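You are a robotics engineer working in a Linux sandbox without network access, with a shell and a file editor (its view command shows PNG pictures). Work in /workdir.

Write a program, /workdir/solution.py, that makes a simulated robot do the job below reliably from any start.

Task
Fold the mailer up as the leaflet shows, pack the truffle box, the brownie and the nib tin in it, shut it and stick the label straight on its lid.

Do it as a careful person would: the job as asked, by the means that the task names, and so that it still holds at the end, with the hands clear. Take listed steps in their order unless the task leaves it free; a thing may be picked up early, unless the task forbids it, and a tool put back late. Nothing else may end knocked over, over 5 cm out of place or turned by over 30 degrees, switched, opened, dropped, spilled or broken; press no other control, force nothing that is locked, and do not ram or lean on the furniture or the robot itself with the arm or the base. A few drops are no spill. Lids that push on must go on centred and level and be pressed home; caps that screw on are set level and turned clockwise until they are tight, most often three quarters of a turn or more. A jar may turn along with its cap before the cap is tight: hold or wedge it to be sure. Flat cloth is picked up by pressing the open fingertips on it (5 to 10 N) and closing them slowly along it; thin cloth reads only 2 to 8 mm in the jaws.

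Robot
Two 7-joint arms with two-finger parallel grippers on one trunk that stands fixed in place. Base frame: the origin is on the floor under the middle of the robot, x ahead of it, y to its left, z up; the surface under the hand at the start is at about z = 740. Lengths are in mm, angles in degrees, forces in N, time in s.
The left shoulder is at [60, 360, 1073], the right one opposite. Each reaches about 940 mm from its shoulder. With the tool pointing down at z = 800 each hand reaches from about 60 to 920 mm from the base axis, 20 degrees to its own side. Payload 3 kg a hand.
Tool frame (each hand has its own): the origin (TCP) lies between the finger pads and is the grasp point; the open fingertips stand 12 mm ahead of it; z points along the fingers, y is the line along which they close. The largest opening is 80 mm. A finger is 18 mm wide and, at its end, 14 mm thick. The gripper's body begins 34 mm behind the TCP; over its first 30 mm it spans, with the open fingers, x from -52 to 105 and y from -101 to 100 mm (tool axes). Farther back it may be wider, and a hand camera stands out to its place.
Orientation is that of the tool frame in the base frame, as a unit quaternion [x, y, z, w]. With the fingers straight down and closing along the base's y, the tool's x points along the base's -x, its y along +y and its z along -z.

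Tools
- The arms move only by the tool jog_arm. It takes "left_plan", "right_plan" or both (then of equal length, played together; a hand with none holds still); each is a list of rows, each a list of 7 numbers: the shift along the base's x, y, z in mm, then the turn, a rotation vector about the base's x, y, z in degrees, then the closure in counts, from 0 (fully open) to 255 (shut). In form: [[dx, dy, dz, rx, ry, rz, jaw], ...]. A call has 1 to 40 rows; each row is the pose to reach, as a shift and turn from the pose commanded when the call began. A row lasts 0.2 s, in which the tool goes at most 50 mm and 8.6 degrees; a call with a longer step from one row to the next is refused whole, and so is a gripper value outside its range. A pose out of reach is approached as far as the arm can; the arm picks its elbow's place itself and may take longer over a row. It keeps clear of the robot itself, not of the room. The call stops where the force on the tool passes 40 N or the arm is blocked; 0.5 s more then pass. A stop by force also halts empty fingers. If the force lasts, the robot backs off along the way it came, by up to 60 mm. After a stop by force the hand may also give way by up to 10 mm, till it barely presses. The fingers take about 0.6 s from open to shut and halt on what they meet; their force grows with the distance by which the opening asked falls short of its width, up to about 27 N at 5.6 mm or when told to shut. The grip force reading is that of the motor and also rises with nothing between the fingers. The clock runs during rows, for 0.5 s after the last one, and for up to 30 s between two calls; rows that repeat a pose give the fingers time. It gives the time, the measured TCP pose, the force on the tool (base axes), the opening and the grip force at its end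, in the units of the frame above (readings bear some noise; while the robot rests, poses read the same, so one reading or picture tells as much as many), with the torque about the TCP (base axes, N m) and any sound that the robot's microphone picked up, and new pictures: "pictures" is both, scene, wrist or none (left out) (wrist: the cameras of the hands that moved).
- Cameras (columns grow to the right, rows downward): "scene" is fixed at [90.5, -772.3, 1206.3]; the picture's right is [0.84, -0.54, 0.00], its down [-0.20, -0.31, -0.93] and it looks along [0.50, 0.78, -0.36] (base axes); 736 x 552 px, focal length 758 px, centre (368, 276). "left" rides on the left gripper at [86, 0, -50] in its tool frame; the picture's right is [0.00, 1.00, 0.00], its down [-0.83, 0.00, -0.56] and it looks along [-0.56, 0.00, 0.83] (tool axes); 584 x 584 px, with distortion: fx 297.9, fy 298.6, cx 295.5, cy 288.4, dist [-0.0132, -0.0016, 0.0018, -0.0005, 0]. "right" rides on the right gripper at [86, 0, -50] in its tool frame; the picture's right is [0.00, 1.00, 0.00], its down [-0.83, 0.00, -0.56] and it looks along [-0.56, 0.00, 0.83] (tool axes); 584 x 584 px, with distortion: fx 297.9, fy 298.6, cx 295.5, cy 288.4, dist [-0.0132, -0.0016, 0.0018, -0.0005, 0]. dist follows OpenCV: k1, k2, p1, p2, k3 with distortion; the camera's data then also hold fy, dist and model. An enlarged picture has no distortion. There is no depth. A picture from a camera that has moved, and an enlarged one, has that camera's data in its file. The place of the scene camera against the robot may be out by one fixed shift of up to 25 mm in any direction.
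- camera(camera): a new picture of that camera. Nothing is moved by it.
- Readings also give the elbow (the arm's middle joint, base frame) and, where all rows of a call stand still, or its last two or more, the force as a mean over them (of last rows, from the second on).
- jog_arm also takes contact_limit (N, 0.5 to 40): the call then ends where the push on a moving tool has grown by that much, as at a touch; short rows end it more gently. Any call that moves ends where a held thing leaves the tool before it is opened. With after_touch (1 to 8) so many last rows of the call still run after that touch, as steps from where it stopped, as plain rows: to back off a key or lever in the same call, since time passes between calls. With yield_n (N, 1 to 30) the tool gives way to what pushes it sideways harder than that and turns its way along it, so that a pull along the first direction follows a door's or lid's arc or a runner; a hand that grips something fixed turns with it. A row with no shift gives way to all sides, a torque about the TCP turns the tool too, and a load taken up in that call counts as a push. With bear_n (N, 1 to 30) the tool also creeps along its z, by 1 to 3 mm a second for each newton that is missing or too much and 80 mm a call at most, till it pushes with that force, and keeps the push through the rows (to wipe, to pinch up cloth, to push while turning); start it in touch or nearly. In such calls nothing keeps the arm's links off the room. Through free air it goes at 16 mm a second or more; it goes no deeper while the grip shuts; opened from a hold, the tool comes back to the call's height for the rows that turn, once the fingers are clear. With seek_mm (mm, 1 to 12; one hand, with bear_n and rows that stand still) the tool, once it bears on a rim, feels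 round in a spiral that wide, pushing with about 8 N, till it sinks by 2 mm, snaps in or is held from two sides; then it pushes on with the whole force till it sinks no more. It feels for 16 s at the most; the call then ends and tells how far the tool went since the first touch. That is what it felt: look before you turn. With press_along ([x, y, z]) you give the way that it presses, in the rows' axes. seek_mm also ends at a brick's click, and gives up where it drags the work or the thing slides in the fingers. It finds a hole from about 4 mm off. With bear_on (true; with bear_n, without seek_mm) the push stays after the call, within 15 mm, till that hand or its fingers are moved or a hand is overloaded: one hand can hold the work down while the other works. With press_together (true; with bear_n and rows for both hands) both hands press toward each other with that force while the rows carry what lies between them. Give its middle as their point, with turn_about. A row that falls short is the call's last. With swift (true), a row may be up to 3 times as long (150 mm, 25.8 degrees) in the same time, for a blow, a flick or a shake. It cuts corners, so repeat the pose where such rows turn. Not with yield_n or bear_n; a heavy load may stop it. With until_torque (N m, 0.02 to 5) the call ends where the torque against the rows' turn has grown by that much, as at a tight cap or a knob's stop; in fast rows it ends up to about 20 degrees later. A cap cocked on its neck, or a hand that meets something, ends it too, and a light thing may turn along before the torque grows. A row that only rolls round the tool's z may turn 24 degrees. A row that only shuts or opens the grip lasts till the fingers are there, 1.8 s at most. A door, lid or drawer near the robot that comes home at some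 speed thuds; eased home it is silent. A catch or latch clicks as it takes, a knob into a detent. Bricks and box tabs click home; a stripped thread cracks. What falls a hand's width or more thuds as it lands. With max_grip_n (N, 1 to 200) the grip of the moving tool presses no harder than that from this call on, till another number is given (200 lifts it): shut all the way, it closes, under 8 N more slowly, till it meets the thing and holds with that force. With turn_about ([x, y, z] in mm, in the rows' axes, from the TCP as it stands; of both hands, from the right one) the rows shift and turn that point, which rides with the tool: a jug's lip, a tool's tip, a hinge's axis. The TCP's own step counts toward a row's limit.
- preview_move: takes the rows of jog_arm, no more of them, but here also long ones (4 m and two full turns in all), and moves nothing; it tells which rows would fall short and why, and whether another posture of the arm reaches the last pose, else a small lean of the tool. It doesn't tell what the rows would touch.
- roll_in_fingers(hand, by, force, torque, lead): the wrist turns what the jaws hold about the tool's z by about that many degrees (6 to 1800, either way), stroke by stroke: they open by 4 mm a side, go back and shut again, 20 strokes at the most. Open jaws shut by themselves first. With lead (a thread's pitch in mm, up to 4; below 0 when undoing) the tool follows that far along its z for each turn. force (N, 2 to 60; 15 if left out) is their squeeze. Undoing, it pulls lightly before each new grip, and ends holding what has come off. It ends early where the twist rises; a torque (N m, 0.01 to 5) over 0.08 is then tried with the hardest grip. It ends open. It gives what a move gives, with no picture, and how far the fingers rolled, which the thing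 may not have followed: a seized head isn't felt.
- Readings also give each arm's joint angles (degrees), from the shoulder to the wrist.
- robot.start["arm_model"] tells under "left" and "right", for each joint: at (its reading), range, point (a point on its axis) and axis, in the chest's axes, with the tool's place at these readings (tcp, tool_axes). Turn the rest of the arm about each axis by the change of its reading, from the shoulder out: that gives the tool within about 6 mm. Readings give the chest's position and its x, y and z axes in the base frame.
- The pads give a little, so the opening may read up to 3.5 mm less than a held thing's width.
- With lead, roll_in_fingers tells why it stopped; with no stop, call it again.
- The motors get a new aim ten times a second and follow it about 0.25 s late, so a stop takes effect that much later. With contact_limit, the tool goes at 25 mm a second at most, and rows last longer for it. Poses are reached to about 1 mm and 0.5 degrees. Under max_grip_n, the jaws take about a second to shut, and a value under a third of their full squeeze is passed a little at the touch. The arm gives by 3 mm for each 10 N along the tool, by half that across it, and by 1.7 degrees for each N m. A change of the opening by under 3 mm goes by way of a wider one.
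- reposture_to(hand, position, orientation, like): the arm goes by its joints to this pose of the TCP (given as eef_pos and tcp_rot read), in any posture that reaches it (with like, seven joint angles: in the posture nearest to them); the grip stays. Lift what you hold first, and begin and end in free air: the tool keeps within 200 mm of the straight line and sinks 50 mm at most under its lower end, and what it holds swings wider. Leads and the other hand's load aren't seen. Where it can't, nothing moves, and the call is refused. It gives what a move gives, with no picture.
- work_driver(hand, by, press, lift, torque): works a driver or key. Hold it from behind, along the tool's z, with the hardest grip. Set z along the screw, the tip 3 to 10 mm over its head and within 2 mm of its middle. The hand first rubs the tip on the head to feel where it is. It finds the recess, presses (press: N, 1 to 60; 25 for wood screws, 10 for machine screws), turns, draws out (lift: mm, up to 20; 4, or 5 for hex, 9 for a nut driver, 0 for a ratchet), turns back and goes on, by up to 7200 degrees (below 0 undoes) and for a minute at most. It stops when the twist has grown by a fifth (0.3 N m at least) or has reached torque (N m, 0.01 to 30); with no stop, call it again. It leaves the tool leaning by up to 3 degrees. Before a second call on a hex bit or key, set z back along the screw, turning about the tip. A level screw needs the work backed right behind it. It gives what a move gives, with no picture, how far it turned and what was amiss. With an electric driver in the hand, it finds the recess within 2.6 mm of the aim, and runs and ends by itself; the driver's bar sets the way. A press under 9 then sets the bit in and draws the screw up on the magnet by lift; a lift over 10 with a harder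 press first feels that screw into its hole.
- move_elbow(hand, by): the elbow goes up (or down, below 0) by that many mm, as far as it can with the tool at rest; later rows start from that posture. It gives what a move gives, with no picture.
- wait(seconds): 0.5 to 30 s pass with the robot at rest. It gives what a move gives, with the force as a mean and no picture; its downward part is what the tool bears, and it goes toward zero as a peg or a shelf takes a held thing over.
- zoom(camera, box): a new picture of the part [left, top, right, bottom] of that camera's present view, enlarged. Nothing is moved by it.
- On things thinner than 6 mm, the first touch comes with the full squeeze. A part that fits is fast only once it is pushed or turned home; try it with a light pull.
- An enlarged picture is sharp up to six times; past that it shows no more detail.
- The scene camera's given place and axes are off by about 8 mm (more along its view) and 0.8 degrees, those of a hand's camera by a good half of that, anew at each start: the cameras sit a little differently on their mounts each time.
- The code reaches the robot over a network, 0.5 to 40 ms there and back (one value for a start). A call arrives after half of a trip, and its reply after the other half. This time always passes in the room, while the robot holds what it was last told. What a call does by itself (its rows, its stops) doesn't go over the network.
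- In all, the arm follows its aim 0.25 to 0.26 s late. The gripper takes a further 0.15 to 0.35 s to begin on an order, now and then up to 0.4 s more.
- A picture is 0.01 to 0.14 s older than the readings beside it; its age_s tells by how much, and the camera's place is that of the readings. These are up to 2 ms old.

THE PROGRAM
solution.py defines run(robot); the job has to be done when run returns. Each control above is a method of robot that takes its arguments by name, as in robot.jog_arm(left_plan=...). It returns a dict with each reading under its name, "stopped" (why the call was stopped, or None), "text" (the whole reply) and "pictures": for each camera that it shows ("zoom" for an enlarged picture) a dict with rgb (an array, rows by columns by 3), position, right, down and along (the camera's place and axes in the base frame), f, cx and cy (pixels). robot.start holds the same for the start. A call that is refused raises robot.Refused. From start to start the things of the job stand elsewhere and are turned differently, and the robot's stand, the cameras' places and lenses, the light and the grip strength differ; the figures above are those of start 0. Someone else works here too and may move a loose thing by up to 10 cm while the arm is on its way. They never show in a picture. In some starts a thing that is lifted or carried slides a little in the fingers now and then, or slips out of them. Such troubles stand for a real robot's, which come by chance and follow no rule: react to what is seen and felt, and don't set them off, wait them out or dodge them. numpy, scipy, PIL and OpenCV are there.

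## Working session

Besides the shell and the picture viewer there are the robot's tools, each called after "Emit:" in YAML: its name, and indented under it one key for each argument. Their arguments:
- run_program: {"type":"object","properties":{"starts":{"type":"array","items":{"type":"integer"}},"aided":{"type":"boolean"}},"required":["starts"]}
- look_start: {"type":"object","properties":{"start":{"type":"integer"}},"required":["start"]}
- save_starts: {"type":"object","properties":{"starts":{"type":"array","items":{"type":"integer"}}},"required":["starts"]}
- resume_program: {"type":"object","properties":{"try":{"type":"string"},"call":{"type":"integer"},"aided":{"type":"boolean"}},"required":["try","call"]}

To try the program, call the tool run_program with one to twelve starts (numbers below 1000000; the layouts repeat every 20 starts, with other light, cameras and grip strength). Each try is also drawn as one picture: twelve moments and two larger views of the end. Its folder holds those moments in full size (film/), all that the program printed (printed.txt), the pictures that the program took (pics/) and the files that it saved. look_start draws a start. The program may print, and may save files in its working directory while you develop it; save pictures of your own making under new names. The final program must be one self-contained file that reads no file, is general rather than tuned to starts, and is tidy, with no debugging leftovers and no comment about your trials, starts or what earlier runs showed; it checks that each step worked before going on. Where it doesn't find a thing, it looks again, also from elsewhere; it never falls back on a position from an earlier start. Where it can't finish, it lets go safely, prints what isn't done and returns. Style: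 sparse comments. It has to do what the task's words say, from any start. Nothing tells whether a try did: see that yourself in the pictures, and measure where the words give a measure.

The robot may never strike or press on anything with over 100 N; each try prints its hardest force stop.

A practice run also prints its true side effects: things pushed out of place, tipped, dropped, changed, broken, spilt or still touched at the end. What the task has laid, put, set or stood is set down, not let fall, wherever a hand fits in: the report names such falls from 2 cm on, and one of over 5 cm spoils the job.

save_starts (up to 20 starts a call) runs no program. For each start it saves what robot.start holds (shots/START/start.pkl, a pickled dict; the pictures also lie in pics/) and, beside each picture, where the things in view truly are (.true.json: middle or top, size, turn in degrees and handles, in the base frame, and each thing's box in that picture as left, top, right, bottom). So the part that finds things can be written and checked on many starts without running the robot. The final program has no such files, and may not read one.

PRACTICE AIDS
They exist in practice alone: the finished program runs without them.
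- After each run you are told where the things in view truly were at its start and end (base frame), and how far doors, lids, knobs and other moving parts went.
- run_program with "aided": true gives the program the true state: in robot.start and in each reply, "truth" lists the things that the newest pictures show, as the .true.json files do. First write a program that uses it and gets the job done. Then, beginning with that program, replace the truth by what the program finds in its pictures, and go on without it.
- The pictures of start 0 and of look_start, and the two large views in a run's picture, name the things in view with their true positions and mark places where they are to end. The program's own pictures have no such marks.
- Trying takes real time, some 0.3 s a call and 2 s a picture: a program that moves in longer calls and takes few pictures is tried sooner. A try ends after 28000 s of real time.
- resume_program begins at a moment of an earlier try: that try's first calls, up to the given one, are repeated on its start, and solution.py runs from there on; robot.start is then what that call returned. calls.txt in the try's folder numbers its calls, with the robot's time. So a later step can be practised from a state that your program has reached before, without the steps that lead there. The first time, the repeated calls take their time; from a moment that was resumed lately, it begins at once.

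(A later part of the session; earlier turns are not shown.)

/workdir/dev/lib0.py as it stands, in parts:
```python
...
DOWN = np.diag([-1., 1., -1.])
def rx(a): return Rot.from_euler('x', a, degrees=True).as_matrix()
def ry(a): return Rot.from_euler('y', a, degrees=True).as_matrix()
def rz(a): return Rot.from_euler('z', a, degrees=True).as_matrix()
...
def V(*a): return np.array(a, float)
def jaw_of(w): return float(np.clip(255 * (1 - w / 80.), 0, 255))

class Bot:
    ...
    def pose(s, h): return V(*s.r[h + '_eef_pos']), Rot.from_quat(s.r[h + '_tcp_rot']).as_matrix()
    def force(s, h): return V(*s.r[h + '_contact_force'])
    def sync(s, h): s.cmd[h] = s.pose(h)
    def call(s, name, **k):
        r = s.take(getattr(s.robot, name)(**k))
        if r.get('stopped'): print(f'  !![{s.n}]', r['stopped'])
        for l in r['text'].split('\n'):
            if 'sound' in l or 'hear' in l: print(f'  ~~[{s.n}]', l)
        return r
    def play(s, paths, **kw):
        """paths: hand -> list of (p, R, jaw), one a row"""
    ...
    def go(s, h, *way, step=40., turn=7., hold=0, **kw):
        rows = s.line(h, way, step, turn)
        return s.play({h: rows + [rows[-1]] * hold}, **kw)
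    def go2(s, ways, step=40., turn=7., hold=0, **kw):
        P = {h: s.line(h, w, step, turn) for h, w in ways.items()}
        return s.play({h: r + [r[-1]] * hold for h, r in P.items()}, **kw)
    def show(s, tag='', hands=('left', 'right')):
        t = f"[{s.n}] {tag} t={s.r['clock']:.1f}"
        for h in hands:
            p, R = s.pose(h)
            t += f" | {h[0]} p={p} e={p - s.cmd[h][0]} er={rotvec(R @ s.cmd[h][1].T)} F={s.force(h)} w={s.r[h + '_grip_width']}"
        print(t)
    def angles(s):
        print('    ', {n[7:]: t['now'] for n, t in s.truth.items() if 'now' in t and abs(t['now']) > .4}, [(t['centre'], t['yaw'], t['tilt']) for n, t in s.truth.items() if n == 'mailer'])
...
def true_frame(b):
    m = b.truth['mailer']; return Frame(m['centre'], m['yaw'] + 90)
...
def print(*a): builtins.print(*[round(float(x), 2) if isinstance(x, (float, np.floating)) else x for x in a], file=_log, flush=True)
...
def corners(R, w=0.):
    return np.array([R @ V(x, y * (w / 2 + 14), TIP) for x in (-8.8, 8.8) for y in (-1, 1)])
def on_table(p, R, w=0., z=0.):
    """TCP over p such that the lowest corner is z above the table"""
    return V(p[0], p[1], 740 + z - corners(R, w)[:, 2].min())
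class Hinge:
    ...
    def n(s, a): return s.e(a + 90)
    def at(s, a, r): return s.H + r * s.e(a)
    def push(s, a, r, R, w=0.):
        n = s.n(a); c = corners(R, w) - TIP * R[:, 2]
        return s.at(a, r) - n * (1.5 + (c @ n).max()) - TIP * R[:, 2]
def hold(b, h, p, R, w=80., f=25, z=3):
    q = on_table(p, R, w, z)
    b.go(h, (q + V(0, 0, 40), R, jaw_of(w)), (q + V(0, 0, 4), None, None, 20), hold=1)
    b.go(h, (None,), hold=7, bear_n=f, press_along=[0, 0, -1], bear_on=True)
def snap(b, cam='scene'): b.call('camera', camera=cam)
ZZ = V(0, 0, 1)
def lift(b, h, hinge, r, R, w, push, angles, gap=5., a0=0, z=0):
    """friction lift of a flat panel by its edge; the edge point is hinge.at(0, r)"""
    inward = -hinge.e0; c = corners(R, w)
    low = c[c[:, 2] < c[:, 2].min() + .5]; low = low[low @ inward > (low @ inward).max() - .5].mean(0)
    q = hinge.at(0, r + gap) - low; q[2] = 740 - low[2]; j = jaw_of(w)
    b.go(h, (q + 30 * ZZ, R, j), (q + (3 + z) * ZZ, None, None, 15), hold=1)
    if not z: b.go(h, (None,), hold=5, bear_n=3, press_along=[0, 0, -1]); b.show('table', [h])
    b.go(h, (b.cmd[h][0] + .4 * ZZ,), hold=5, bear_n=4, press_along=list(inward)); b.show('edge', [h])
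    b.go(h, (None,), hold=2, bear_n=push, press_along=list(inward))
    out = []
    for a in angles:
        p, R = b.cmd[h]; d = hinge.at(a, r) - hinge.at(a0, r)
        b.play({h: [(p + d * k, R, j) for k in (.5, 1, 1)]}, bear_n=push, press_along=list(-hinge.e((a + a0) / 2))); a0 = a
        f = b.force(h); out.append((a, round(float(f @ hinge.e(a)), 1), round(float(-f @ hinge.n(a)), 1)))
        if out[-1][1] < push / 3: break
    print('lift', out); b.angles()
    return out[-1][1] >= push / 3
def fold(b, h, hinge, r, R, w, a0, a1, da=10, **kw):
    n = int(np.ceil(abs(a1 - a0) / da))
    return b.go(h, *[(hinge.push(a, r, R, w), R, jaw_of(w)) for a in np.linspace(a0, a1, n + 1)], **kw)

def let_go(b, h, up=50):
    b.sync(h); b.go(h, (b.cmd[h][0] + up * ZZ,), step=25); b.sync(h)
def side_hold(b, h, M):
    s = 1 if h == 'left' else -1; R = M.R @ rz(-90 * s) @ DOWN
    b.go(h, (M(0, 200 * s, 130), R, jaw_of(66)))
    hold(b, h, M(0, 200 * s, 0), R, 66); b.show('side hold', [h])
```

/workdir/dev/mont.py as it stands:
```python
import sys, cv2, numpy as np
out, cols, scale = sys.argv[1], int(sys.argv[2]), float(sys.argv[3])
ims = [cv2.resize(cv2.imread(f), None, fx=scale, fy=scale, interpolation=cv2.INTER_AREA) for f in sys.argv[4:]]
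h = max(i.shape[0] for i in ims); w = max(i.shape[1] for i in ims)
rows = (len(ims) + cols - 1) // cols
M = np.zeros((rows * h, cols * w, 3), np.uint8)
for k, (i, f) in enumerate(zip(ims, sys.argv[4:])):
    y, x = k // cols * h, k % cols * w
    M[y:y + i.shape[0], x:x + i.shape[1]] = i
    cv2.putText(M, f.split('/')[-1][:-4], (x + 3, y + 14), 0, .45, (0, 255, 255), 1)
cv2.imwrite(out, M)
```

Emit:
resume_program:
  try: "runs/014_start19"
  call: 3
  aided: true

```text
start 19: the program ran to its end; ended at 87 s after 54 calls; force stops 0; side effects: post box left inner is still touched; picture: runs/020_start19/film.png
truly, at the start (base frame, mm): mailer middle [503.0, 12.0, 741.0], turned -96.0 degrees; truffle box middle [825.0, 437.0, 770.0], turned -135.0 degrees; mailer inside top [507.0, 11.0, 743.0], turned -96.0 degrees; brownie middle [765.0, 377.0, 761.0], turned -132.0 degrees; nib tin middle [706.0, 319.0, 763.0], turned -45.0 degrees; label middle [711.0, -360.0, 815.0], turned -76.0 degrees; mailer right outer wall middle [489.0, -116.0, 741.0], turned to -0.0 degrees (shut 90.0, open 0.0); mailer right wall top middle [485.0, -150.0, 741.0], turned to 0.0 degrees (shut 90.0, open 0.0); mailer right front ear middle [405.0, -98.0, 741.0], turned to -0.0 degrees (shut 90.0, open 0.0); mailer right back ear middle [575.0, -117.0, 741.0], turned to 0.0 degrees (shut 90.0, open 0.0); mailer right inner wall middle [481.0, -183.0, 741.0], turned to 0.0 degrees (shut 90.0, open 0.0); mailer front wall middle [417.0, 21.0, 741.0], turned to 0.0 degrees (shut 90.0, open 0.0); mailer back wall middle [590.0, 2.0, 741.0], turned to -0.0 degrees (shut 90.0, open 0.0); mailer left inner wall middle [524.0, 207.0, 741.0], turned to 0.0 degrees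 (shut 90.0, open 0.0); mailer left wall top middle [521.0, 174.0, 741.0], turned to 0.0 degrees (shut 90.0, open 0.0); mailer right lid wing middle [663.0, -116.0, 741.0], turned to 0.0 degrees (shut 90.0, open 0.0)
truly, at the end (base frame, mm): mailer middle [499.0, 12.0, 742.0], turned -99.0 degrees; truffle box middle [825.0, 437.0, 770.0], turned -135.0 degrees; mailer inside top [503.0, 11.0, 743.0], turned -99.0 degrees; brownie middle [765.0, 377.0, 761.0], turned -132.0 degrees; nib tin middle [706.0, 319.0, 763.0], turned -45.0 degrees; label middle [711.0, -360.0, 815.0], turned -76.0 degrees; mailer left inner wall middle [529.0, 205.0, 741.0], turned to 0.5 degrees (shut 90.0, open 0.0); mailer left wall top middle [524.0, 172.0, 741.0], turned to -0.5 degrees (shut 90.0, open 0.0); mailer left outer wall middle [519.0, 139.0, 742.0], turned to -0.0 degrees (shut 90.0, open 0.0); mailer left back ear middle [600.0, 117.0, 753.0], turned to 0.0 degrees (shut 90.0, open 0.0); mailer left front ear middle [435.0, 143.0, 752.0], turned to -0.0 degrees (shut 90.0, open 0.0); mailer right lid wing middle [644.0, -122.0, 787.0], turned to -1.4 degrees (shut 90.0, open 0.0); mailer right back ear middle [562.0, -120.0, 753.0], turned to 0.1 degrees (shut 90.0, open 0.0); mailer left lid wing middle [677.0, 94.0, 788.0], turned to -0.0 degrees (shut 90.0, open 0.0); mailer right inner wall middle [468.0, -182.0, 742.0], turned to -0.0 degrees (shut 90.0, open 0.0); mailer right wall top middle [474.0, -149.0, 742.0], turned to -0.0 degrees (shut 90.0, open 0.0)
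truly, parts that move: mailer right outer wall turns from 90 (shut) to 0 (open) degrees: -0 at the start, -0 to 0.1 on the way, 0.1 at the end; mailer right wall top turns from 90 (shut) to 0 (open) degrees: 0 at the start, 0 to 0 on the way, -0 at the end; mailer right front ear turns from 90 (shut) to 0 (open) degrees: -0 at the start, -0 to -0 on the way, 0 at the end; mailer right back ear turns from 90 (shut) to 0 (open) degrees: 0 at the start, 0 to 0.1 on the way, 0.1 at the end; mailer right inner wall turns from 90 (shut) to 0 (open) degrees: 0 at the start, 0 to 0 on the way, -0 at the end; mailer front wall turns from 90 (shut) to 0 (open) degrees: 0 at the start, 0 to 49.9 on the way, 20.3 at the end; mailer back wall turns from 90 (shut) to 0 (open) degrees: -0 at the start, -0 to 75.9 on the way, 23.7 at the end; mailer left inner wall turns from 90 (shut) to 0 (open) degrees: 0 at the start, 0 to 0.6 on the way, 0.5 at the end
```

```bash
cd /workdir; ./L
```

```text
/workdir/runs/020_start19
[3] table t=12.1 | r p=[374.7  22.1 752.4] e=[0. 0. 0.] F=[-0.9 -1.1  4.9] w=39.0
[4] edge t=13.8 | r p=[377.   22.2 752.5] e=[0. 0. 0.] F=[-4.  -0.9  2.1] w=39.0
lift [(7, 10.5, 1.3), (15, 11.9, 3.9), (23, 12.7, 5.9), (32, 13.8, 5.1), (42, 12.9, 5.4), (52, 12.9, 4.3)]
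     {'front wall': 49.9, 'left outer wall': 0.6} [([508.0, 11.0, 741.0], -96.0, 0)]
     {'front wall': 20.4, 'left outer wall': 0.6} [([508.0, 11.0, 741.0], -96.0, 0)]
[15] hold t=29.4 | l p=[482.6  12.6 755. ] e=[0. 0. 0.] F=[-8.5  5.5 26.1] w=79.8
     {'front wall': 20.4, 'left outer wall': 0.5} [([508.0, 11.0, 741.0], -96.0, 0)]
[18] table t=36.0 | r p=[ 728.7 -121.2  754.6] e=[0. 0. 0.] F=[-2.8 -1.1  3.8] w=0.0
[19] edge t=37.7 | r p=[ 724.6 -120.3  754.7] e=[0. 0. 0.] F=[ 1.3 -1.4  2.7] w=0.0
lift [(4, 3.4, -0.3), (9, 3.6, 0.8), (15, 4.1, 2.1), (22, 4.1, 2.0), (30, 3.7, 0.5)]
     {'right lid wing': 7.9, 'front wall': 20.4, 'back wall': 20.7, 'lid': 12.9, 'left outer wall': 0.5} [([508.0, 10.0, 741.0], -96.0, 0)]
     {'front wall': 20.4, 'back wall': 3.6, 'left outer wall': 0.5, 'lid': -0.6} [([508.0, 10.0, 741.0], -96.0, 0)]
[28] edge t=49.6 | r p=[ 725.  -117.6  758.9] e=[0. 0. 0.] F=[-0.8 -0.2 -0.6] w=0.0
lift [(12, 3.3, 0.9), (19, 4.2, 1.3), (27, 4.9, 2.1), (35, 4.2, 0.9), (44, 4.3, 1.8), (53, 4.8, 2.6), (63, 2.9, 1.6), (73, 3.4, 1.5), (83, 1.3, 1.8)]
     {'right lid wing': 5.8, 'front wall': 20.4, 'back wall': 75.9, 'lid': 10.2, 'left outer wall': 0.5} [([508.0, 10.0, 741.0], -96.0, 0)]
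     {'right lid wing': 5.8, 'front wall': 20.4, 'back wall': 75.9, 'lid': 10.2, 'left outer wall': 0.5} [([508.0, 10.0, 741.0], -96.0, 0)]
     {'front wall': 20.4, 'right lid wing': 1.1, 'back wall': 27.5, 'left outer wall': 0.5} [([508.0, 10.0, 741.0], -96.0, 0)]
[44] side hold t=71.1 | l p=[530.6 207.8 754.9] e=[0. 0. 0.] F=[-5.9  0.9 24.2] w=66.3
[46] 60 t=74.9 | r p=[ 637.  -124.1  863.8] e=[-0.1  0.9 -1.6] F=[-0.2  0.2  0.4] w=0.0
     {'left inner wall': 0.6, 'left wall top': -0.5, 'right lid wing': -1.4, 'lid': -0.6, 'back wall': 23.7} [([498.0, 12.0, 742.0], -99.0, 0)]
[47] 90 t=76.8 | r p=[ 565.8 -117.7  891.3] e=[-1.2 -0.1 -1.1] F=[0.4 0.2 0.8] w=0.0
     {'left inner wall': 0.6, 'left wall top': -0.5, 'right lid wing': -1.4, 'lid': -0.6} [([498.0, 12.0, 742.0], -99.0, 0)]
[48] 120 t=78.8 | r p=[ 494.8 -111.   880.1] e=[-0.7 -0.9 -1.3] F=[ 0.1 -0.3 -0.8] w=0.0
     {'left inner wall': 0.6, 'left wall top': -0.5} [([499.0, 12.0, 742.0], -99.0, 0)]
[49] 150 t=80.7 | r p=[ 436.9 -103.9  831.4] e=[-0.1  0.1 -1.4] F=[ 1.  -0.4  0.5] w=0.0
     {'left inner wall': 0.6, 'left wall top': -0.5} [([499.0, 12.0, 742.0], -99.0, 0)]
[50] 168 t=82.6 | r p=[ 417.9 -100.8  788.6] e=[ 0.8  1.1 -1.1] F=[-0.4 -1.2 -0.6] w=0.0
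     {'left inner wall': 0.5, 'left wall top': -0.5, 'front wall': 20.3} [([499.0, 12.0, 742.0], -99.0, 0)]
     {'left inner wall': 0.6, 'left wall top': -0.5, 'right lid wing': -1.4, 'lid': -0.6, 'back wall': 23.7} [([499.0, 12.0, 742.0], -99.0, 0)]
     {'left inner wall': 0.5, 'left wall top': -0.5, 'right lid wing': -1.4} [([499.0, 12.0, 742.0], -99.0, 0)]
```

```bash
cd /workdir/dev; cat > e4.py <<'EOF'
def run(robot):
    b = Bot(robot); M = true_frame(b); U, W, Z = M.R.T; b.jaw['right'] = 130
    let_go(b, 'left'); M = true_frame(b)
    hold(b, 'left', M(-30, 35, 0), M.R @ ry(-20) @ DOWN); b.show('hold', ['left']); b.angles()
    RW = M.R @ rz(-24) @ rx(22) @ rz(90) @ DOWN
    b.sync('right'); M = true_frame(b)
    b.go('right', (M(100, -220, 200), RW, 255))
    B = Hinge(M(56.5, -103, 1.5), U, Z)
    lift(b, 'right', B, 158, RW, 0, 4.5, (4, 10, 17, 25, 34))
    b.go('right', (b.cmd['right'][0] + 40 * U,), step=15); b.angles(); b.sync('right')
    lift(b, 'right', B, 158, RW, 0, 3.5, (12, 20, 29, 38, 48, 58), a0=6, z=2, gap=7)
    B = Hinge(M(56.5, -110, 1.5), U, Z)
    Rf = lambda a: M.R @ rz(np.interp(a, [58, 85], [-24, 0])) @ rx(np.interp(a, [58, 85], [22, 28])) @ rz(90) @ DOWN
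    rr = lambda a: np.interp(a, [58, 90], [147, 138])
    for a0, a1 in ((64, 90), (90, 110), (110, 126)):
        b.go('right', *[(B.push(a, rr(a), Rf(a)), Rf(a)) for a in np.linspace(a0, a1, 6)], hold=1); b.show(f'{a1}'); b.angles()
    snap(b)
    b.go('right', *[(B.push(a, 138, Rf(90)), Rf(90)) for a in np.linspace(120, 40, 10)], hold=1); b.angles()
    b.sync('left'); b.go('left', (M(-45, 35, 60),), (M(-45, 200, 130),)); b.sync('left')
    side_hold(b, 'left', M); b.angles()
    M = true_frame(b); b.sync('right')
    B = Hinge(M(56.5, -112, 1.5), U, Z); R = Rf(90)
    for a0, a1 in ((45, 90), (90, 130), (130, 150), (150, 170)):
        b.go('right', *[(B.push(a, 138, R), R) for a in np.linspace(a0, a1, 7)], hold=1); b.show(f'{a1}', ['right']); b.angles()
    snap(b); b.angles()
    b.go('right', *[(B.push(a, 138, R), R) for a in np.linspace(160, 60, 12)], hold=1); b.angles()
    b.go('right', (M(130, -220, 150),)); snap(b); b.angles()
EOF
cat lib0.py e4.py > ../solution.py; sed -n 8,16p ../runs/020_start19/calls.txt
```

```text
8 15.0 s jog_arm
9 16.1 s jog_arm
10 17.2 s jog_arm
11 18.3 s jog_arm
12 19.4 s jog_arm
13 20.6 s jog_arm
14 21.7 s jog_arm
15 23.8 s jog_arm
16 24.8 s jog_arm
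```

Emit:
resume_program:
  try: "runs/020_start19"
  call: 15
  aided: true

```text
start 19: the program ran to its end; ended at 78 s after 32 calls; force stops 2, the hardest at 40 N; side effects: post box left inner is still touched; picture: runs/021_start19/film.png
truly, at the start (base frame, mm): mailer middle [503.0, 12.0, 741.0], turned -96.0 degrees; truffle box middle [825.0, 437.0, 770.0], turned -135.0 degrees; mailer inside top [507.0, 11.0, 743.0], turned -96.0 degrees; brownie middle [765.0, 377.0, 761.0], turned -132.0 degrees; nib tin middle [706.0, 319.0, 763.0], turned -45.0 degrees; label middle [711.0, -360.0, 815.0], turned -76.0 degrees; mailer right outer wall middle [489.0, -116.0, 741.0], turned to -0.0 degrees (shut 90.0, open 0.0); mailer right wall top middle [485.0, -150.0, 741.0], turned to 0.0 degrees (shut 90.0, open 0.0); mailer right front ear middle [405.0, -98.0, 741.0], turned to -0.0 degrees (shut 90.0, open 0.0); mailer right back ear middle [575.0, -117.0, 741.0], turned to 0.0 degrees (shut 90.0, open 0.0); mailer right inner wall middle [481.0, -183.0, 741.0], turned to 0.0 degrees (shut 90.0, open 0.0); mailer front wall middle [417.0, 21.0, 741.0], turned to 0.0 degrees (shut 90.0, open 0.0); mailer back wall middle [590.0, 2.0, 741.0], turned to -0.0 degrees (shut 90.0, open 0.0); mailer left inner wall middle [524.0, 207.0, 741.0], turned to 0.0 degrees (shut 90.0, open 0.0); mailer left wall top middle [521.0, 174.0, 741.0], turned to 0.0 degrees (shut 90.0, open 0.0); mailer right lid wing middle [663.0, -116.0, 741.0], turned to 0.0 degrees (shut 90.0, open 0.0)
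truly, at the end (base frame, mm): mailer middle [510.0, 11.0, 742.0], turned -96.0 degrees; truffle box middle [825.0, 437.0, 770.0], turned -135.0 degrees; mailer inside top [514.0, 10.0, 743.0], turned -96.0 degrees; brownie middle [765.0, 377.0, 761.0], turned -132.0 degrees; nib tin middle [706.0, 319.0, 763.0], turned -45.0 degrees; label middle [711.0, -360.0, 815.0], turned -76.0 degrees; mailer left inner wall middle [530.0, 206.0, 741.0], turned to 0.2 degrees (shut 90.0, open 0.0); mailer left wall top middle [526.0, 173.0, 742.0], turned to -0.2 degrees (shut 90.0, open 0.0); mailer left outer wall middle [523.0, 139.0, 742.0], turned to 0.0 degrees (shut 90.0, open 0.0); mailer left front ear middle [437.0, 139.0, 742.0], turned to -0.0 degrees (shut 90.0, open 0.0); mailer left back ear middle [607.0, 121.0, 742.0], turned to 0.0 degrees (shut 90.0, open 0.0); mailer right back ear middle [582.0, -118.0, 742.0], turned to 0.1 degrees (shut 90.0, open 0.0); mailer right lid wing middle [670.0, -116.0, 742.0], turned to 1.2 degrees (shut 90.0, open 0.0); mailer left lid wing middle [693.0, 102.0, 742.0], turned to 0.5 degrees (shut 90.0, open 0.0); mailer right inner wall middle [489.0, -185.0, 742.0], turned to -0.0 degrees (shut 90.0, open 0.0); mailer right wall top middle [493.0, -151.0, 742.0], turned to -0.0 degrees (shut 90.0, open 0.0)
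truly, parts that move: mailer right outer wall turns from 90 (shut) to 0 (open) degrees: -0 at the start, -0 to -0 on the way, 0 at the end; mailer right wall top turns from 90 (shut) to 0 (open) degrees: 0 at the start, 0 to 0 on the way, -0 at the end; mailer right front ear turns from 90 (shut) to 0 (open) degrees: -0 at the start, -0 to -0 on the way, -0 at the end; mailer right back ear turns from 90 (shut) to 0 (open) degrees: 0 at the start, 0 to 0.1 on the way, 0.1 at the end; mailer right inner wall turns from 90 (shut) to 0 (open) degrees: 0 at the start, 0 to 0 on the way, -0 at the end; mailer front wall turns from 90 (shut) to 0 (open) degrees: 0 at the start, 0 to 1.1 on the way, 1.1 at the end; mailer back wall turns from 90 (shut) to 0 (open) degrees: -0 at the start, -0 to 1.9 on the way, -0 at the end; mailer left inner wall turns from 90 (shut) to 0 (open) degrees: 0 at the start, 0 to 0.3 on the way, 0.2 at the end
```

```bash
cd /workdir; ./L
```

```text
/workdir/runs/021_start19
[3] hold t=29.7 | l p=[483.3  48.1 757.2] e=[0. 0. 0.] F=[-4.8  5.3 23.8] w=79.8
     {'front wall': 1.1} [([510.0, 11.0, 741.0], -96.0, 0)]
[6] table t=36.3 | r p=[ 731.1 -120.7  754.7] e=[0. 0. 0.] F=[-0.8  0.7  2.9] w=0.1
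[7] edge t=38.0 | r p=[ 728.9 -120.6  754.7] e=[0. 0. 0.] F=[1.1 0.4 3.9] w=0.1
lift [(4, 3.2, 0.6), (10, -0.5, 0.1)]
     {'right lid wing': 1.2, 'front wall': 1.1} [([510.0, 10.0, 741.0], -96.0, 0)]
     {'front wall': 1.1, 'right lid wing': 1.2} [([510.0, 10.0, 741.0], -96.0, 0)]
[13] edge t=46.3 | r p=[ 725.2 -118.6  760.2] e=[0. 0. 0.] F=[-0.1  0.3 -0.6] w=0.1
lift [(12, -0.3, 0.1)]
     {'right lid wing': 1.2, 'front wall': 1.1} [([511.0, 10.0, 741.0], -96.0, 0)]
[16] 90 t=51.1 | l p=[483.6  47.5 757.4] e=[ 0.3 -0.6  0.2] F=[-2.7  3.  24.5] w=79.8 | r p=[ 569.6 -109.   891.1] e=[0.1 2.7 0.7] F=[-0.3  0.8 -0.4] w=0.1
     {'front wall': 1.1} [([511.0, 10.0, 741.0], -96.0, 0)]
[17] 110 t=53.0 | l p=[483.7  47.5 757.4] e=[ 0.4 -0.6  0.2] F=[-4.5  2.6 25.4] w=79.8 | r p=[ 522.2 -105.   888.3] e=[0.  1.7 0.8] F=[-0.4  0.3  0. ] w=0.1
     {'front wall': 1.1} [([511.0, 10.0, 741.0], -96.0, 0)]
[18] 126 t=54.9 | l p=[483.7  47.5 757.4] e=[ 0.4 -0.6  0.2] F=[-3.8  4.3 27.1] w=79.8 | r p=[ 485.7 -101.7  873. ] e=[0.  1.2 0. ] F=[ 0.1 -0.3 -0.7] w=0.1
     {'front wall': 1.1} [([511.0, 10.0, 741.0], -96.0, 0)]
     {'front wall': 1.1, 'right lid wing': 1.2} [([511.0, 10.0, 741.0], -96.0, 0)]
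  !![24] stopped in row 3 (left hand): the force on the tool passed its limit at 40 N (the readings are from after the stop); the commanded pose is now the measured one
[24] side hold t=65.5 | l p=[529.7 210.  755.3] e=[0. 0. 0.] F=[0.8 0.  0.1] w=66.2
     {'right lid wing': 1.2} [([509.0, 11.0, 742.0], -96.0, 0)]
[25] 90 t=67.6 | r p=[ 567.6 -114.3  890.7] e=[-0.7 -0.6  0.3] F=[ 0.4 -0.3  0.1] w=0.1
     {'right lid wing': 1.2} [([509.0, 11.0, 742.0], -96.0, 0)]
[26] 130 t=69.7 | r p=[ 475.4 -104.5  866.6] e=[-0.6 -0.5 -1. ] F=[-0.4  0.3  0. ] w=0.1
     {} [([509.0, 11.0, 742.0], -96.0, 0)]
[27] 150 t=71.8 | r p=[440.3 -98.9 831.2] e=[ 0.3  1.3 -0.6] F=[0.1 0.8 0.7] w=0.1
     {'front wall': 1.1} [([509.0, 11.0, 742.0], -96.0, 0)]
[28] 170 t=74.0 | r p=[418.1 -97.1 784.1] e=[-1.   0.9 -0.1] F=[ 0.   0.8 -0.4] w=0.1
     {'front wall': 1.1} [([509.0, 11.0, 742.0], -96.0, 0)]
     {'front wall': 1.1} [([509.0, 11.0, 742.0], -96.0, 0)]
     {'right lid wing': 1.2} [([509.0, 10.0, 742.0], -96.0, 0)]
     {'right lid wing': 1.2, 'left lid wing': 0.5} [([510.0, 11.0, 742.0], -96.0, 0)]
```

```bash
cd /workdir; python3 - <<'EOF'
import json,glob
for s in range(20):
    out={}
    for f in glob.glob(f'shots/{s}/pics/*.true.json'):
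        d=json.load(open(f))
        for t in (d if isinstance(d,list) else d.get('things',d)): out[t['name']]=t
    print(s,[(n,out[n].get('foot_top_z'),out[n].get('size')) for n in ('mailer','label','brownie') if n in out],[n for n in out if 'goal' in n])
EOF
cd dev; python3 - <<'EOF'
s=open('lib0.py').read()
i=s.index('def hold(')
s=s[:i]+'''ZZ = V(0, 0, 1)
def snap(b, cam='scene'): b.call('camera', camera=cam)
def locate(b):
    if 'mailer' not in b.truth: snap(b)
    return true_frame(b)
def place(b, h, p, R, tol=.3, n=3):
    """nudge the command until the measured pose is p"""
    for _ in range(n):
        e = p - b.pose(h)[0]
        if abs(e[2]) < tol and np.linalg.norm(e) < 4 * tol: break
        b.sync(h); b.go(h, (p, R), hold=1)
    b.sync(h)
def bear(b, h, f, d, rows=3, **k): return b.go(h, (None,), hold=rows - 1, bear_n=f, press_along=list(map(float, d)), **k)
def hold(b, h, p, R, w=80., f=25, z=3):
    q = on_table(p, R, w, z)
    b.go(h, (q + 40 * ZZ, R, jaw_of(w)), (q + 4 * ZZ, None, None, 20))
    bear(b, h, 4, -ZZ, 4); bear(b, h, 12, -ZZ, 2); bear(b, h, f, -ZZ, 4, bear_on=True); b.show('hold', [h])
def holding(b, h): return b.force(h)[2] > 15
def let_go(b, h, up=50):
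    b.sync(h); b.go(h, (b.cmd[h][0] + up * ZZ,), step=25); b.sync(h)
def side_hold(b, h, M):
    s = 1 if h == 'left' else -1; R = M.R @ rz(-90 * s) @ DOWN
    b.go(h, (M(0, 200 * s, 130), R, jaw_of(66)))
    hold(b, h, M(0, 200 * s, 0), R, 66)
def lift(b, h, hinge, r, R, w, steps, gap=5., a0=0, z=.4):
    """friction lift of a flat panel by its edge; the edge point is hinge.at(0, r)"""
    inward = -hinge.e0; c = corners(R, w)
    low = c[c[:, 2] < c[:, 2].min() + .5]; low = low[low @ inward > (low @ inward).max() - .5].mean(0)
    q = hinge.at(0, r + gap) - low; q[2] = 740 + z - low[2]; j = jaw_of(w)
    b.go(h, (q + 30 * ZZ, R, j), (q + 2.5 * ZZ, None, None, 15))
    place(b, h, q, R)
    r1 = bear(b, h, 4, inward, 6); b.show('edge', [h])
    if r1['stopped'] or (b.pose(h)[0] - q) @ inward > gap + 8: return False
    if bear(b, h, steps[0][1], inward)['stopped']: return False
    out = []
    for a, push in steps:
        p = b.cmd[h][0]; d = hinge.at(a, r) - hinge.at(a0, r)
        r1 = b.play({h: [(p + d * k, R, j) for k in (.5, 1, 1)]}, bear_n=push, press_along=list(-hinge.e((a + a0) / 2))); a0 = a
        f = b.force(h); out.append((a, round(float(f @ hinge.e(a)), 1), round(float(-f @ hinge.n(a)), 1)))
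        ok = not r1['stopped'] and out[-1][1] > push / 3
        if not ok: break
    print('lift', ok, out); b.angles()
    return ok
def arc(b, h, hinge, a0, a1, r, R, w=0., da=8, **kw):
    f = lambda x, a: x(a) if callable(x) else x
    A = np.linspace(a0, a1, int(np.ceil(abs(a1 - a0) / da)) + 1)
    return b.go(h, *[(hinge.push(a, f(r, a), f(R, a), w), f(R, a), jaw_of(w)) for a in A], **kw)
'''
open('lib0.py','w').write(s)
EOF
cat > steps.py <<'EOF'
def start_front(b):
    M = locate(b); U, W, Z = M.R.T
    RL = M.R @ ry(48) @ DOWN; RR = M.R @ DOWN
    b.go2({'left': [(M(35, 0, 120), RL, 0)], 'right': [(M(-135, -220, 200), RR, 130)]})
    hold(b, 'left', M(35, 0, 0), RL)
    b.go('right', (M(-135, -200, 70), RR, 130), (M(-135, 0, 70),))
    for _ in range(5):
        M = locate(b)
        if not holding(b, 'left'): hold(b, 'left', M(35, 0, 0), RL)
        if lift(b, 'right', Hinge(M(-56.5, 0, 1.5), -U, Z), 60, RR, 39, [(a, 13) for a in (7, 15, 23, 32, 42, 52)]): break
        b.go('right', (M(-140, 0, 60),)); b.sync('right')
    b.go('right', (M(-140, 0, 75),), (M(-140, -220, 150),)); b.sync('right')
    let_go(b, 'left')
def raise_back(b):
    M = locate(b); U, W, Z = M.R.T
    RL = M.R @ ry(-20) @ DOWN
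    hold(b, 'left', M(-30, 35, 0), RL)
    RW = M.R @ rz(-24) @ rx(22) @ rz(90) @ DOWN
    b.go('right', (M(100, -220, 200), RW, 255))
    for _ in range(5):
        M = locate(b); B = Hinge(M(56.5, -103, 1.5), U, Z)
        if not holding(b, 'left'): hold(b, 'left', M(-30, 35, 0), RL)
        ok = lift(b, 'right', B, 158, RW, 0, [(4, 8), (9, 8), (15, 7), (22, 6), (29, 5), (35, 5)])
        b.go('right', (b.cmd['right'][0] + 15 * ZZ * (not ok),), (M(245, -112, 70),), step=15); b.angles(); b.sync('right')
        if ok and lift(b, 'right', B, 158, RW, 0, [(12, 5), (20, 5), (29, 4), (38, 4), (48, 4), (58, 4)], a0=6, z=2, gap=7): break
    B = Hinge(M(56.5, -110, 1.5), U, Z)
    Rf = lambda a: M.R @ rz(np.interp(a, [58, 85], [-24, 0])) @ rx(np.interp(a, [58, 85], [22, 28])) @ rz(90) @ DOWN
    rr = lambda a: np.interp(a, [58, 90], [147, 138])
    arc(b, 'right', B, 64, 126, rr, Rf, da=5, hold=1); b.show('126'); b.angles()
    arc(b, 'right', B, 120, 40, 138, Rf(90)); b.angles()
    b.sync('left'); b.go('left', (M(-45, 35, 60),), (M(-45, 200, 130),)); b.sync('left')
    side_hold(b, 'left', M); b.angles()
    M = locate(b); b.sync('right')
    B = Hinge(M(56.5, -112, 1.5), U, Z); R = Rf(90)
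    arc(b, 'right', B, 45, 130, 138, R, da=6); b.show('130', ['right']); b.angles()
    arc(b, 'right', B, 130, 170, 138, R, da=5, hold=1); b.show('170', ['right'])
    snap(b); b.angles()
    arc(b, 'right', B, 160, 60, 138, R)
    b.go('right', (M(110, -220, 150),)); snap(b); b.angles()
def raise_front(b):
    M = locate(b); U, W, Z = M.R.T
    R = M.R @ ry(-28) @ DOWN; F = Hinge(M(-56.5, 30, 1.5), -U, Z)
    b.go('right', (M(-150, -220, 130), R, jaw_of(39)), (M(-150, 30, 80),), (M(-140, 30, 20),))
    b.go('right', (M(-122, 30, 20),), (M(-105, 30, 28),), step=8); b.show('in', ['right']); b.angles()
    arc(b, 'right', F, 55, 130, 46, R, 39); b.show('130', ['right']); b.angles()
    arc(b, 'right', F, 130, 165, 46, R, 39, da=5, hold=1); b.show('165', ['right']); snap(b); b.angles()
    arc(b, 'right', F, 160, 60, 46, R, 39)
    b.go('right', (M(-130, 30, 100),), (M(-130, -200, 140),)); snap(b); b.angles()
EOF
cat > e4.py <<'EOF'
def run(robot):
    b = Bot(robot)
    start_front(b); raise_back(b); raise_front(b)
EOF
cat lib0.py steps.py e4.py > ../solution.py
```

```text
0 [('mailer', [740.0, 743.0], [196.0, 113.0, 3.0]), ('label', [814.0, 816.0], [56.0, 80.0, 0.0]), ('brownie', [752.0, 770.0], [34.0, 78.0, 18.0])] []
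1 [('mailer', [740.0, 743.0], [196.0, 113.0, 3.0]), ('label', [814.0, 816.0], [56.0, 80.0, 0.0]), ('brownie', [752.0, 770.0], [34.0, 78.0, 18.0])] []
2 [('mailer', [740.0, 743.0], [196.0, 113.0, 3.0]), ('label', [814.0, 816.0], [56.0, 80.0, 0.0]), ('brownie', [752.0, 770.0], [34.0, 78.0, 18.0])] []
3 [('mailer', [740.0, 743.0], [196.0, 113.0, 3.0]), ('label', [814.0, 816.0], [56.0, 80.0, 0.0]), ('brownie', [752.0, 770.0], [34.0, 78.0, 18.0])] []
4 [('mailer', [740.0, 743.0], [196.0, 113.0, 3.0]), ('label', [814.0, 816.0], [56.0, 80.0, 0.0]), ('brownie', [752.0, 770.0], [34.0, 78.0, 18.0])] []
5 [('mailer', [740.0, 743.0], [196.0, 113.0, 3.0]), ('label', [814.0, 816.0], [56.0, 80.0, 0.0]), ('brownie', [752.0, 770.0], [34.0, 78.0, 18.0])] []
6 [('mailer', [740.0, 743.0], [196.0, 113.0, 3.0]), ('label', [814.0, 816.0], [56.0, 80.0, 0.0]), ('brownie', [752.0, 770.0], [34.0, 78.0, 18.0])] []
7 [('mailer', [740.0, 743.0], [196.0, 113.0, 3.0]), ('label', [814.0, 816.0], [56.0, 80.0, 0.0]), ('brownie', [752.0, 770.0], [34.0, 78.0, 18.0])] []
8 [('mailer', [740.0, 743.0], [196.0, 113.0, 3.0]), ('label', [814.0, 816.0], [56.0, 80.0, 0.0]), ('brownie', [752.0, 770.0], [34.0, 78.0, 18.0])] []
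9 [('mailer', [740.0, 743.0], [196.0, 113.0, 3.0]), ('label', [814.0, 816.0], [56.0, 80.0, 0.0]), ('brownie', [752.0, 771.0], [34.0, 78.0, 18.0])] []
10 [('mailer', [740.0, 743.0], [196.0, 113.0, 3.0]), ('label', [814.0, 816.0], [56.0, 80.0, 0.0]), ('brownie', [752.0, 770.0], [34.0, 78.0, 18.0])] []
11 [('mailer', [740.0, 743.0], [196.0, 113.0, 3.0]), ('label', [814.0, 816.0], [56.0, 80.0, 0.0]), ('brownie', [752.0, 770.0], [34.0, 78.0, 18.0])] []
12 [('mailer', [740.0, 743.0], [196.0, 113.0, 3.0]), ('label', [814.0, 816.0], [56.0, 80.0, 0.0]), ('brownie', [752.0, 770.0], [34.0, 78.0, 18.0])] []
13 [('mailer', [740.0, 743.0], [196.0, 113.0, 3.0]), ('label', [814.0, 816.0], [56.0, 80.0, 0.0]), ('brownie', [752.0, 770.0], [34.0, 78.0, 18.0])] []
14 [('mailer', [740.0, 743.0], [196.0, 113.0, 3.0]), ('label', [814.0, 816.0], [56.0, 80.0, 0.0]), ('brownie', [752.0, 770.0], [34.0, 78.0, 18.0])] []
15 [('mailer', [740.0, 743.0], [196.0, 113.0, 3.0]), ('label', [814.0, 816.0], [56.0, 80.0, 0.0]), ('brownie', [752.0, 770.0], [34.0, 78.0, 18.0])] []
16 [('mailer', [740.0, 743.0], [196.0, 113.0, 3.0]), ('label', [814.0, 816.0], [56.0, 80.0, 0.0]), ('brownie', [752.0, 771.0], [34.0, 78.0, 18.0])] []
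17 [('mailer', [740.0, 743.0], [196.0, 113.0, 3.0]), ('label', [814.0, 816.0], [56.0, 80.0, 0.0]), ('brownie', [752.0, 770.0], [34.0, 78.0, 18.0])] []
18 [('mailer', [740.0, 743.0], [196.0, 113.0, 3.0]), ('label', [814.0, 816.0], [56.0, 80.0, 0.0]), ('brownie', [752.0, 770.0], [34.0, 78.0, 18.0])] []
19 [('mailer', [740.0, 743.0], [196.0, 113.0, 3.0]), ('label', [814.0, 816.0], [56.0, 80.0, 0.0]), ('brownie', [752.0, 770.0], [34.0, 78.0, 18.0])] []
```

Emit:
run_program:
  starts: [19]
  aided: true

```text
start 19: the program ran to its end; ended at 120 s after 77 calls; force stops 1, the hardest at 40 N; side effects: post box left inner is still touched; picture: runs/022_start19/film.png
truly, at the start (base frame, mm): mailer middle [503.0, 12.0, 741.0], turned -96.0 degrees; truffle box middle [825.0, 437.0, 770.0], turned -135.0 degrees; mailer inside top [507.0, 11.0, 743.0], turned -96.0 degrees; brownie middle [765.0, 377.0, 761.0], turned -132.0 degrees; nib tin middle [706.0, 319.0, 763.0], turned -45.0 degrees; label middle [711.0, -360.0, 815.0], turned -76.0 degrees; mailer right outer wall middle [489.0, -116.0, 741.0], turned to -0.0 degrees (shut 90.0, open 0.0); mailer right wall top middle [485.0, -150.0, 741.0], turned to 0.0 degrees (shut 90.0, open 0.0); mailer right front ear middle [405.0, -98.0, 741.0], turned to -0.0 degrees (shut 90.0, open 0.0); mailer right back ear middle [575.0, -117.0, 741.0], turned to 0.0 degrees (shut 90.0, open 0.0); mailer right inner wall middle [481.0, -183.0, 741.0], turned to 0.0 degrees (shut 90.0, open 0.0); mailer front wall middle [417.0, 21.0, 741.0], turned to 0.0 degrees (shut 90.0, open 0.0); mailer back wall middle [590.0, 2.0, 741.0], turned to -0.0 degrees (shut 90.0, open 0.0); mailer left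 inner wall middle [524.0, 207.0, 741.0], turned to 0.0 degrees (shut 90.0, open 0.0); mailer left wall top middle [521.0, 174.0, 741.0], turned to 0.0 degrees (shut 90.0, open 0.0); mailer right lid wing middle [663.0, -116.0, 741.0], turned to 0.0 degrees (shut 90.0, open 0.0)
truly, at the end (base frame, mm): mailer middle [509.0, 18.0, 742.0], turned -96.0 degrees; truffle box middle [825.0, 437.0, 770.0], turned -135.0 degrees; mailer inside top [513.0, 18.0, 743.0], turned -96.0 degrees; brownie middle [765.0, 377.0, 761.0], turned -132.0 degrees; nib tin middle [706.0, 319.0, 763.0], turned -45.0 degrees; label middle [711.0, -360.0, 815.0], turned -76.0 degrees; mailer left inner wall middle [531.0, 213.0, 741.0], turned to 0.7 degrees (shut 90.0, open 0.0); mailer left wall top middle [527.0, 180.0, 741.0], turned to -0.7 degrees (shut 90.0, open 0.0); mailer left outer wall middle [523.0, 146.0, 742.0], turned to -0.0 degrees (shut 90.0, open 0.0); mailer left front ear middle [457.0, 145.0, 769.0], turned to -4.7 degrees (shut 90.0, open 0.0); mailer left back ear middle [598.0, 129.0, 763.0], turned to -1.1 degrees (shut 90.0, open 0.0); mailer right front ear middle [431.0, -94.0, 769.0], turned to -4.7 degrees (shut 90.0, open 0.0); mailer left lid wing middle [641.0, 114.0, 837.0], turned to -0.0 degrees (shut 90.0, open 0.0); mailer right inner wall middle [487.0, -177.0, 742.0], turned to 0.1 degrees (shut 90.0, open 0.0); mailer front wall middle [446.0, 25.0, 771.0], turned to 76.4 degrees (shut 90.0, open 0.0); mailer right wall top middle [491.0, -144.0, 742.0], turned to 0.1 degrees (shut 90.0, open 0.0)
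truly, parts that move: mailer right outer wall turns from 90 (shut) to 0 (open) degrees: -0 at the start, -0 to 0.7 on the way, 0.1 at the end; mailer right wall top turns from 90 (shut) to 0 (open) degrees: 0 at the start, 0 to 0.1 on the way, 0.1 at the end; mailer right front ear turns from 90 (shut) to 0 (open) degrees: -0 at the start, -14.1 to 0.2 on the way, -4.7 at the end; mailer right back ear turns from 90 (shut) to 0 (open) degrees: 0 at the start, -1.2 to 0.1 on the way, -0.6 at the end; mailer right inner wall turns from 90 (shut) to 0 (open) degrees: 0 at the start, 0 to 0.1 on the way, 0.1 at the end; mailer front wall turns from 90 (shut) to 0 (open) degrees: 0 at the start, 0 to 144.9 on the way, 76.4 at the end; mailer back wall turns from 90 (shut) to 0 (open) degrees: -0 at the start, -0 to 119.8 on the way, 48.1 at the end; mailer left inner wall turns from 90 (shut) to 0 (open) degrees: 0 at the start, 0 to 1.5 on the way, 0.7 at the end
```

```bash
cd /workdir; ./L
```

```text
/workdir/runs/022_start19
[5] hold t=7.3 | l p=[538.9   6.5 757.5] e=[0. 0. 0.] F=[-4.9  3.7 23.7] w=79.8
  !![9] stopped in row 5 (right hand): the force on the tool passed its limit at 40 N (the readings are from after the stop); the commanded pose is now the measured one
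[9] edge t=13.4 | r p=[377.2  25.  752.2] e=[0. 0. 0.] F=[-1.  -0.9  3.5] w=39.3
[14] hold t=19.2 | l p=[539.9   5.8 757.3] e=[0. 0. 0.] F=[-5.3  4.7 25.7] w=79.8
[17] edge t=23.0 | r p=[378.   24.  752.6] e=[0. 0. 0.] F=[-5.2 -1.2  0.3] w=39.1
lift True [(7, 11.5, 1.3), (15, 12.5, 4.1), (23, 12.0, 4.3), (32, 12.2, 3.7), (42, 13.1, 3.9), (52, 11.3, 4.7)]
     {'front wall': 51.1} [([509.0, 11.0, 741.0], -96.0, 0)]
[30] hold t=41.1 | l p=[481.5  50.2 757.1] e=[0. 0. 0.] F=[-4.4  5.2 24.5] w=79.8
[35] edge t=50.2 | r p=[ 724.  -118.5  755.4] e=[0. 0. 0.] F=[ 3.2 -0.2 -1.1] w=0.0
lift True [(4, 7.3, 0.4), (9, 5.5, -0.4), (15, 6.6, 0.3), (22, 6.2, 1.3), (29, 5.0, 2.3), (35, 5.4, 1.6)]
     {'right lid wing': 9.1, 'front wall': 20.9, 'back wall': 25.8, 'lid': 14.0} [([507.0, 10.0, 741.0], -97.0, 0)]
     {'front wall': 20.9, 'right lid wing': 0.7, 'back wall': 5.4, 'lid': -1.7} [([507.0, 10.0, 741.0], -97.0, 0)]
[48] edge t=65.4 | r p=[ 723.6 -117.8  756.3] e=[0. 0. 0.] F=[ 1.5 -1.5 -0.2] w=0.0
lift True [(12, 3.2, 0.7), (20, 4.7, 1.6), (29, 3.8, 1.9), (38, 4.2, 2.0), (48, 3.4, 1.2), (58, 4.2, 1.0)]
     {'right lid wing': 8.1, 'front wall': 20.9, 'back wall': 48.4, 'lid': 13.4} [([507.0, 10.0, 741.0], -97.0, 0)]
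[56] 126 t=76.8 | l p=[480.7  49.1 757.3] e=[-0.8 -1.1  0.2] F=[-1.2  4.  24.4] w=79.8 | r p=[ 484.2 -103.5  873. ] e=[ 0.5 -0.6  0. ] F=[6.6 2.4 2.1] w=0.0
     {'right lid wing': 18.4, 'front wall': 20.9, 'back wall': 119.8, 'lid': 0.9, 'tuck flap': -9.5} [([507.0, 10.0, 741.0], -97.0, 0)]
     {'right lid wing': -1.3, 'front wall': 20.9, 'back wall': 51.9, 'lid': 1.2, 'tuck flap': -1.3} [([507.0, 10.0, 741.0], -97.0, 0)]
[63] hold t=89.7 | l p=[531.9 210.6 755.1] e=[0. 0. 0.] F=[-5.1  2.9 23.6] w=66.5
     {'right lid wing': 2.5, 'tuck flap': -1.3, 'back wall': 48.6} [([498.0, 19.0, 742.0], -99.0, 0)]
[64] 130 t=93.4 | r p=[459.8 -98.6 868.1] e=[ 1.1 -0.5  0.3] F=[ 1.  -0.1  0. ] w=0.0
     {'left inner wall': 0.7, 'left wall top': -0.6, 'right lid wing': 9.7, 'lid': 4.9} [([498.0, 19.0, 742.0], -99.0, 0)]
[65] 170 t=96.0 | r p=[402.1 -93.2 785.3] e=[ 0.5 -1.1  1. ] F=[ 0.8 -1.4  2.4] w=0.0
     {'left inner wall': 0.7, 'left wall top': -0.5, 'right lid wing': 28.3, 'left back ear': -6.2} [([496.0, 19.0, 742.0], -99.0, 0)]
     {'left inner wall': 0.6, 'left wall top': -0.6, 'left back ear': -1.2, 'right lid wing': 12.4, 'right back ear': -0.6} [([499.0, 19.0, 742.0], -99.0, 0)]
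[71] in t=109.2 | r p=[399.6  64.8 769.3] e=[-0.4 -0.3  1.3] F=[-6.9 -1.   1.7] w=38.8
     {'left inner wall': 0.6, 'left wall top': -0.5, 'front wall': 38.3, 'left back ear': -1.1, 'back wall': 47.7} [([506.0, 19.0, 742.0], -97.0, 0)]
[72] 130 t=111.9 | r p=[468.4  54.6 791.5] e=[0.6 0.3 0.8] F=[-4.9  0.7 -1.1] w=39.0
     {'left inner wall': 1.5, 'left wall top': 1.0, 'front wall': 126.4, 'left outer wall': -3.0, 'left back ear': -1.1, 'back wall': 47.8, 'lid': 16.7} [([506.0, 18.0, 743.0], -97.0, 1)]
[73] 165 t=114.3 | r p=[483.4  53.3 778.2] e=[-1.8  1.7 10.6] F=[-12.4   0.1  21.6] w=38.5
     {'left inner wall': 0.6, 'left wall top': -0.6, 'front wall': 144.9, 'left front ear': -14.1, 'left back ear': -1.1, 'back wall': 48.1, 'right front ear': -14.1, 'lid': 16.7} [([509.0, 18.0, 741.0], -96.0, 0)]
     {'left inner wall': 0.7, 'left wall top': -0.7, 'left front ear': -4.7, 'left back ear': -1.1, 'right front ear': -4.7, 'front wall': 76.4} [([509.0, 18.0, 742.0], -96.0, 0)]
```

```bash
cd /workdir; ls runs/022_start19/pics/*.png runs/022_start19/film; python3 dev/mont.py /tmp/m.png 3 .75 runs/022_start19/pics/0[0-9]*_scene.png runs/022_start19/film/0[7-8]*
```

```text
runs/022_start19/pics/000_left.png
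runs/022_start19/pics/000_right.png
runs/022_start19/pics/000_scene.png
runs/022_start19/pics/082_scene.png
runs/022_start19/pics/085_scene.png
runs/022_start19/pics/092_scene.png
runs/022_start19/pics/095_scene.png

runs/022_start19/film:
00_0s.png
01_11s.png
02_23s.png
03_34s.png
04_44s.png
05_56s.png
06_72s.png
07_85s.png
08_96s.png
09_108s.png
10_114s.png
11_120s.png
```

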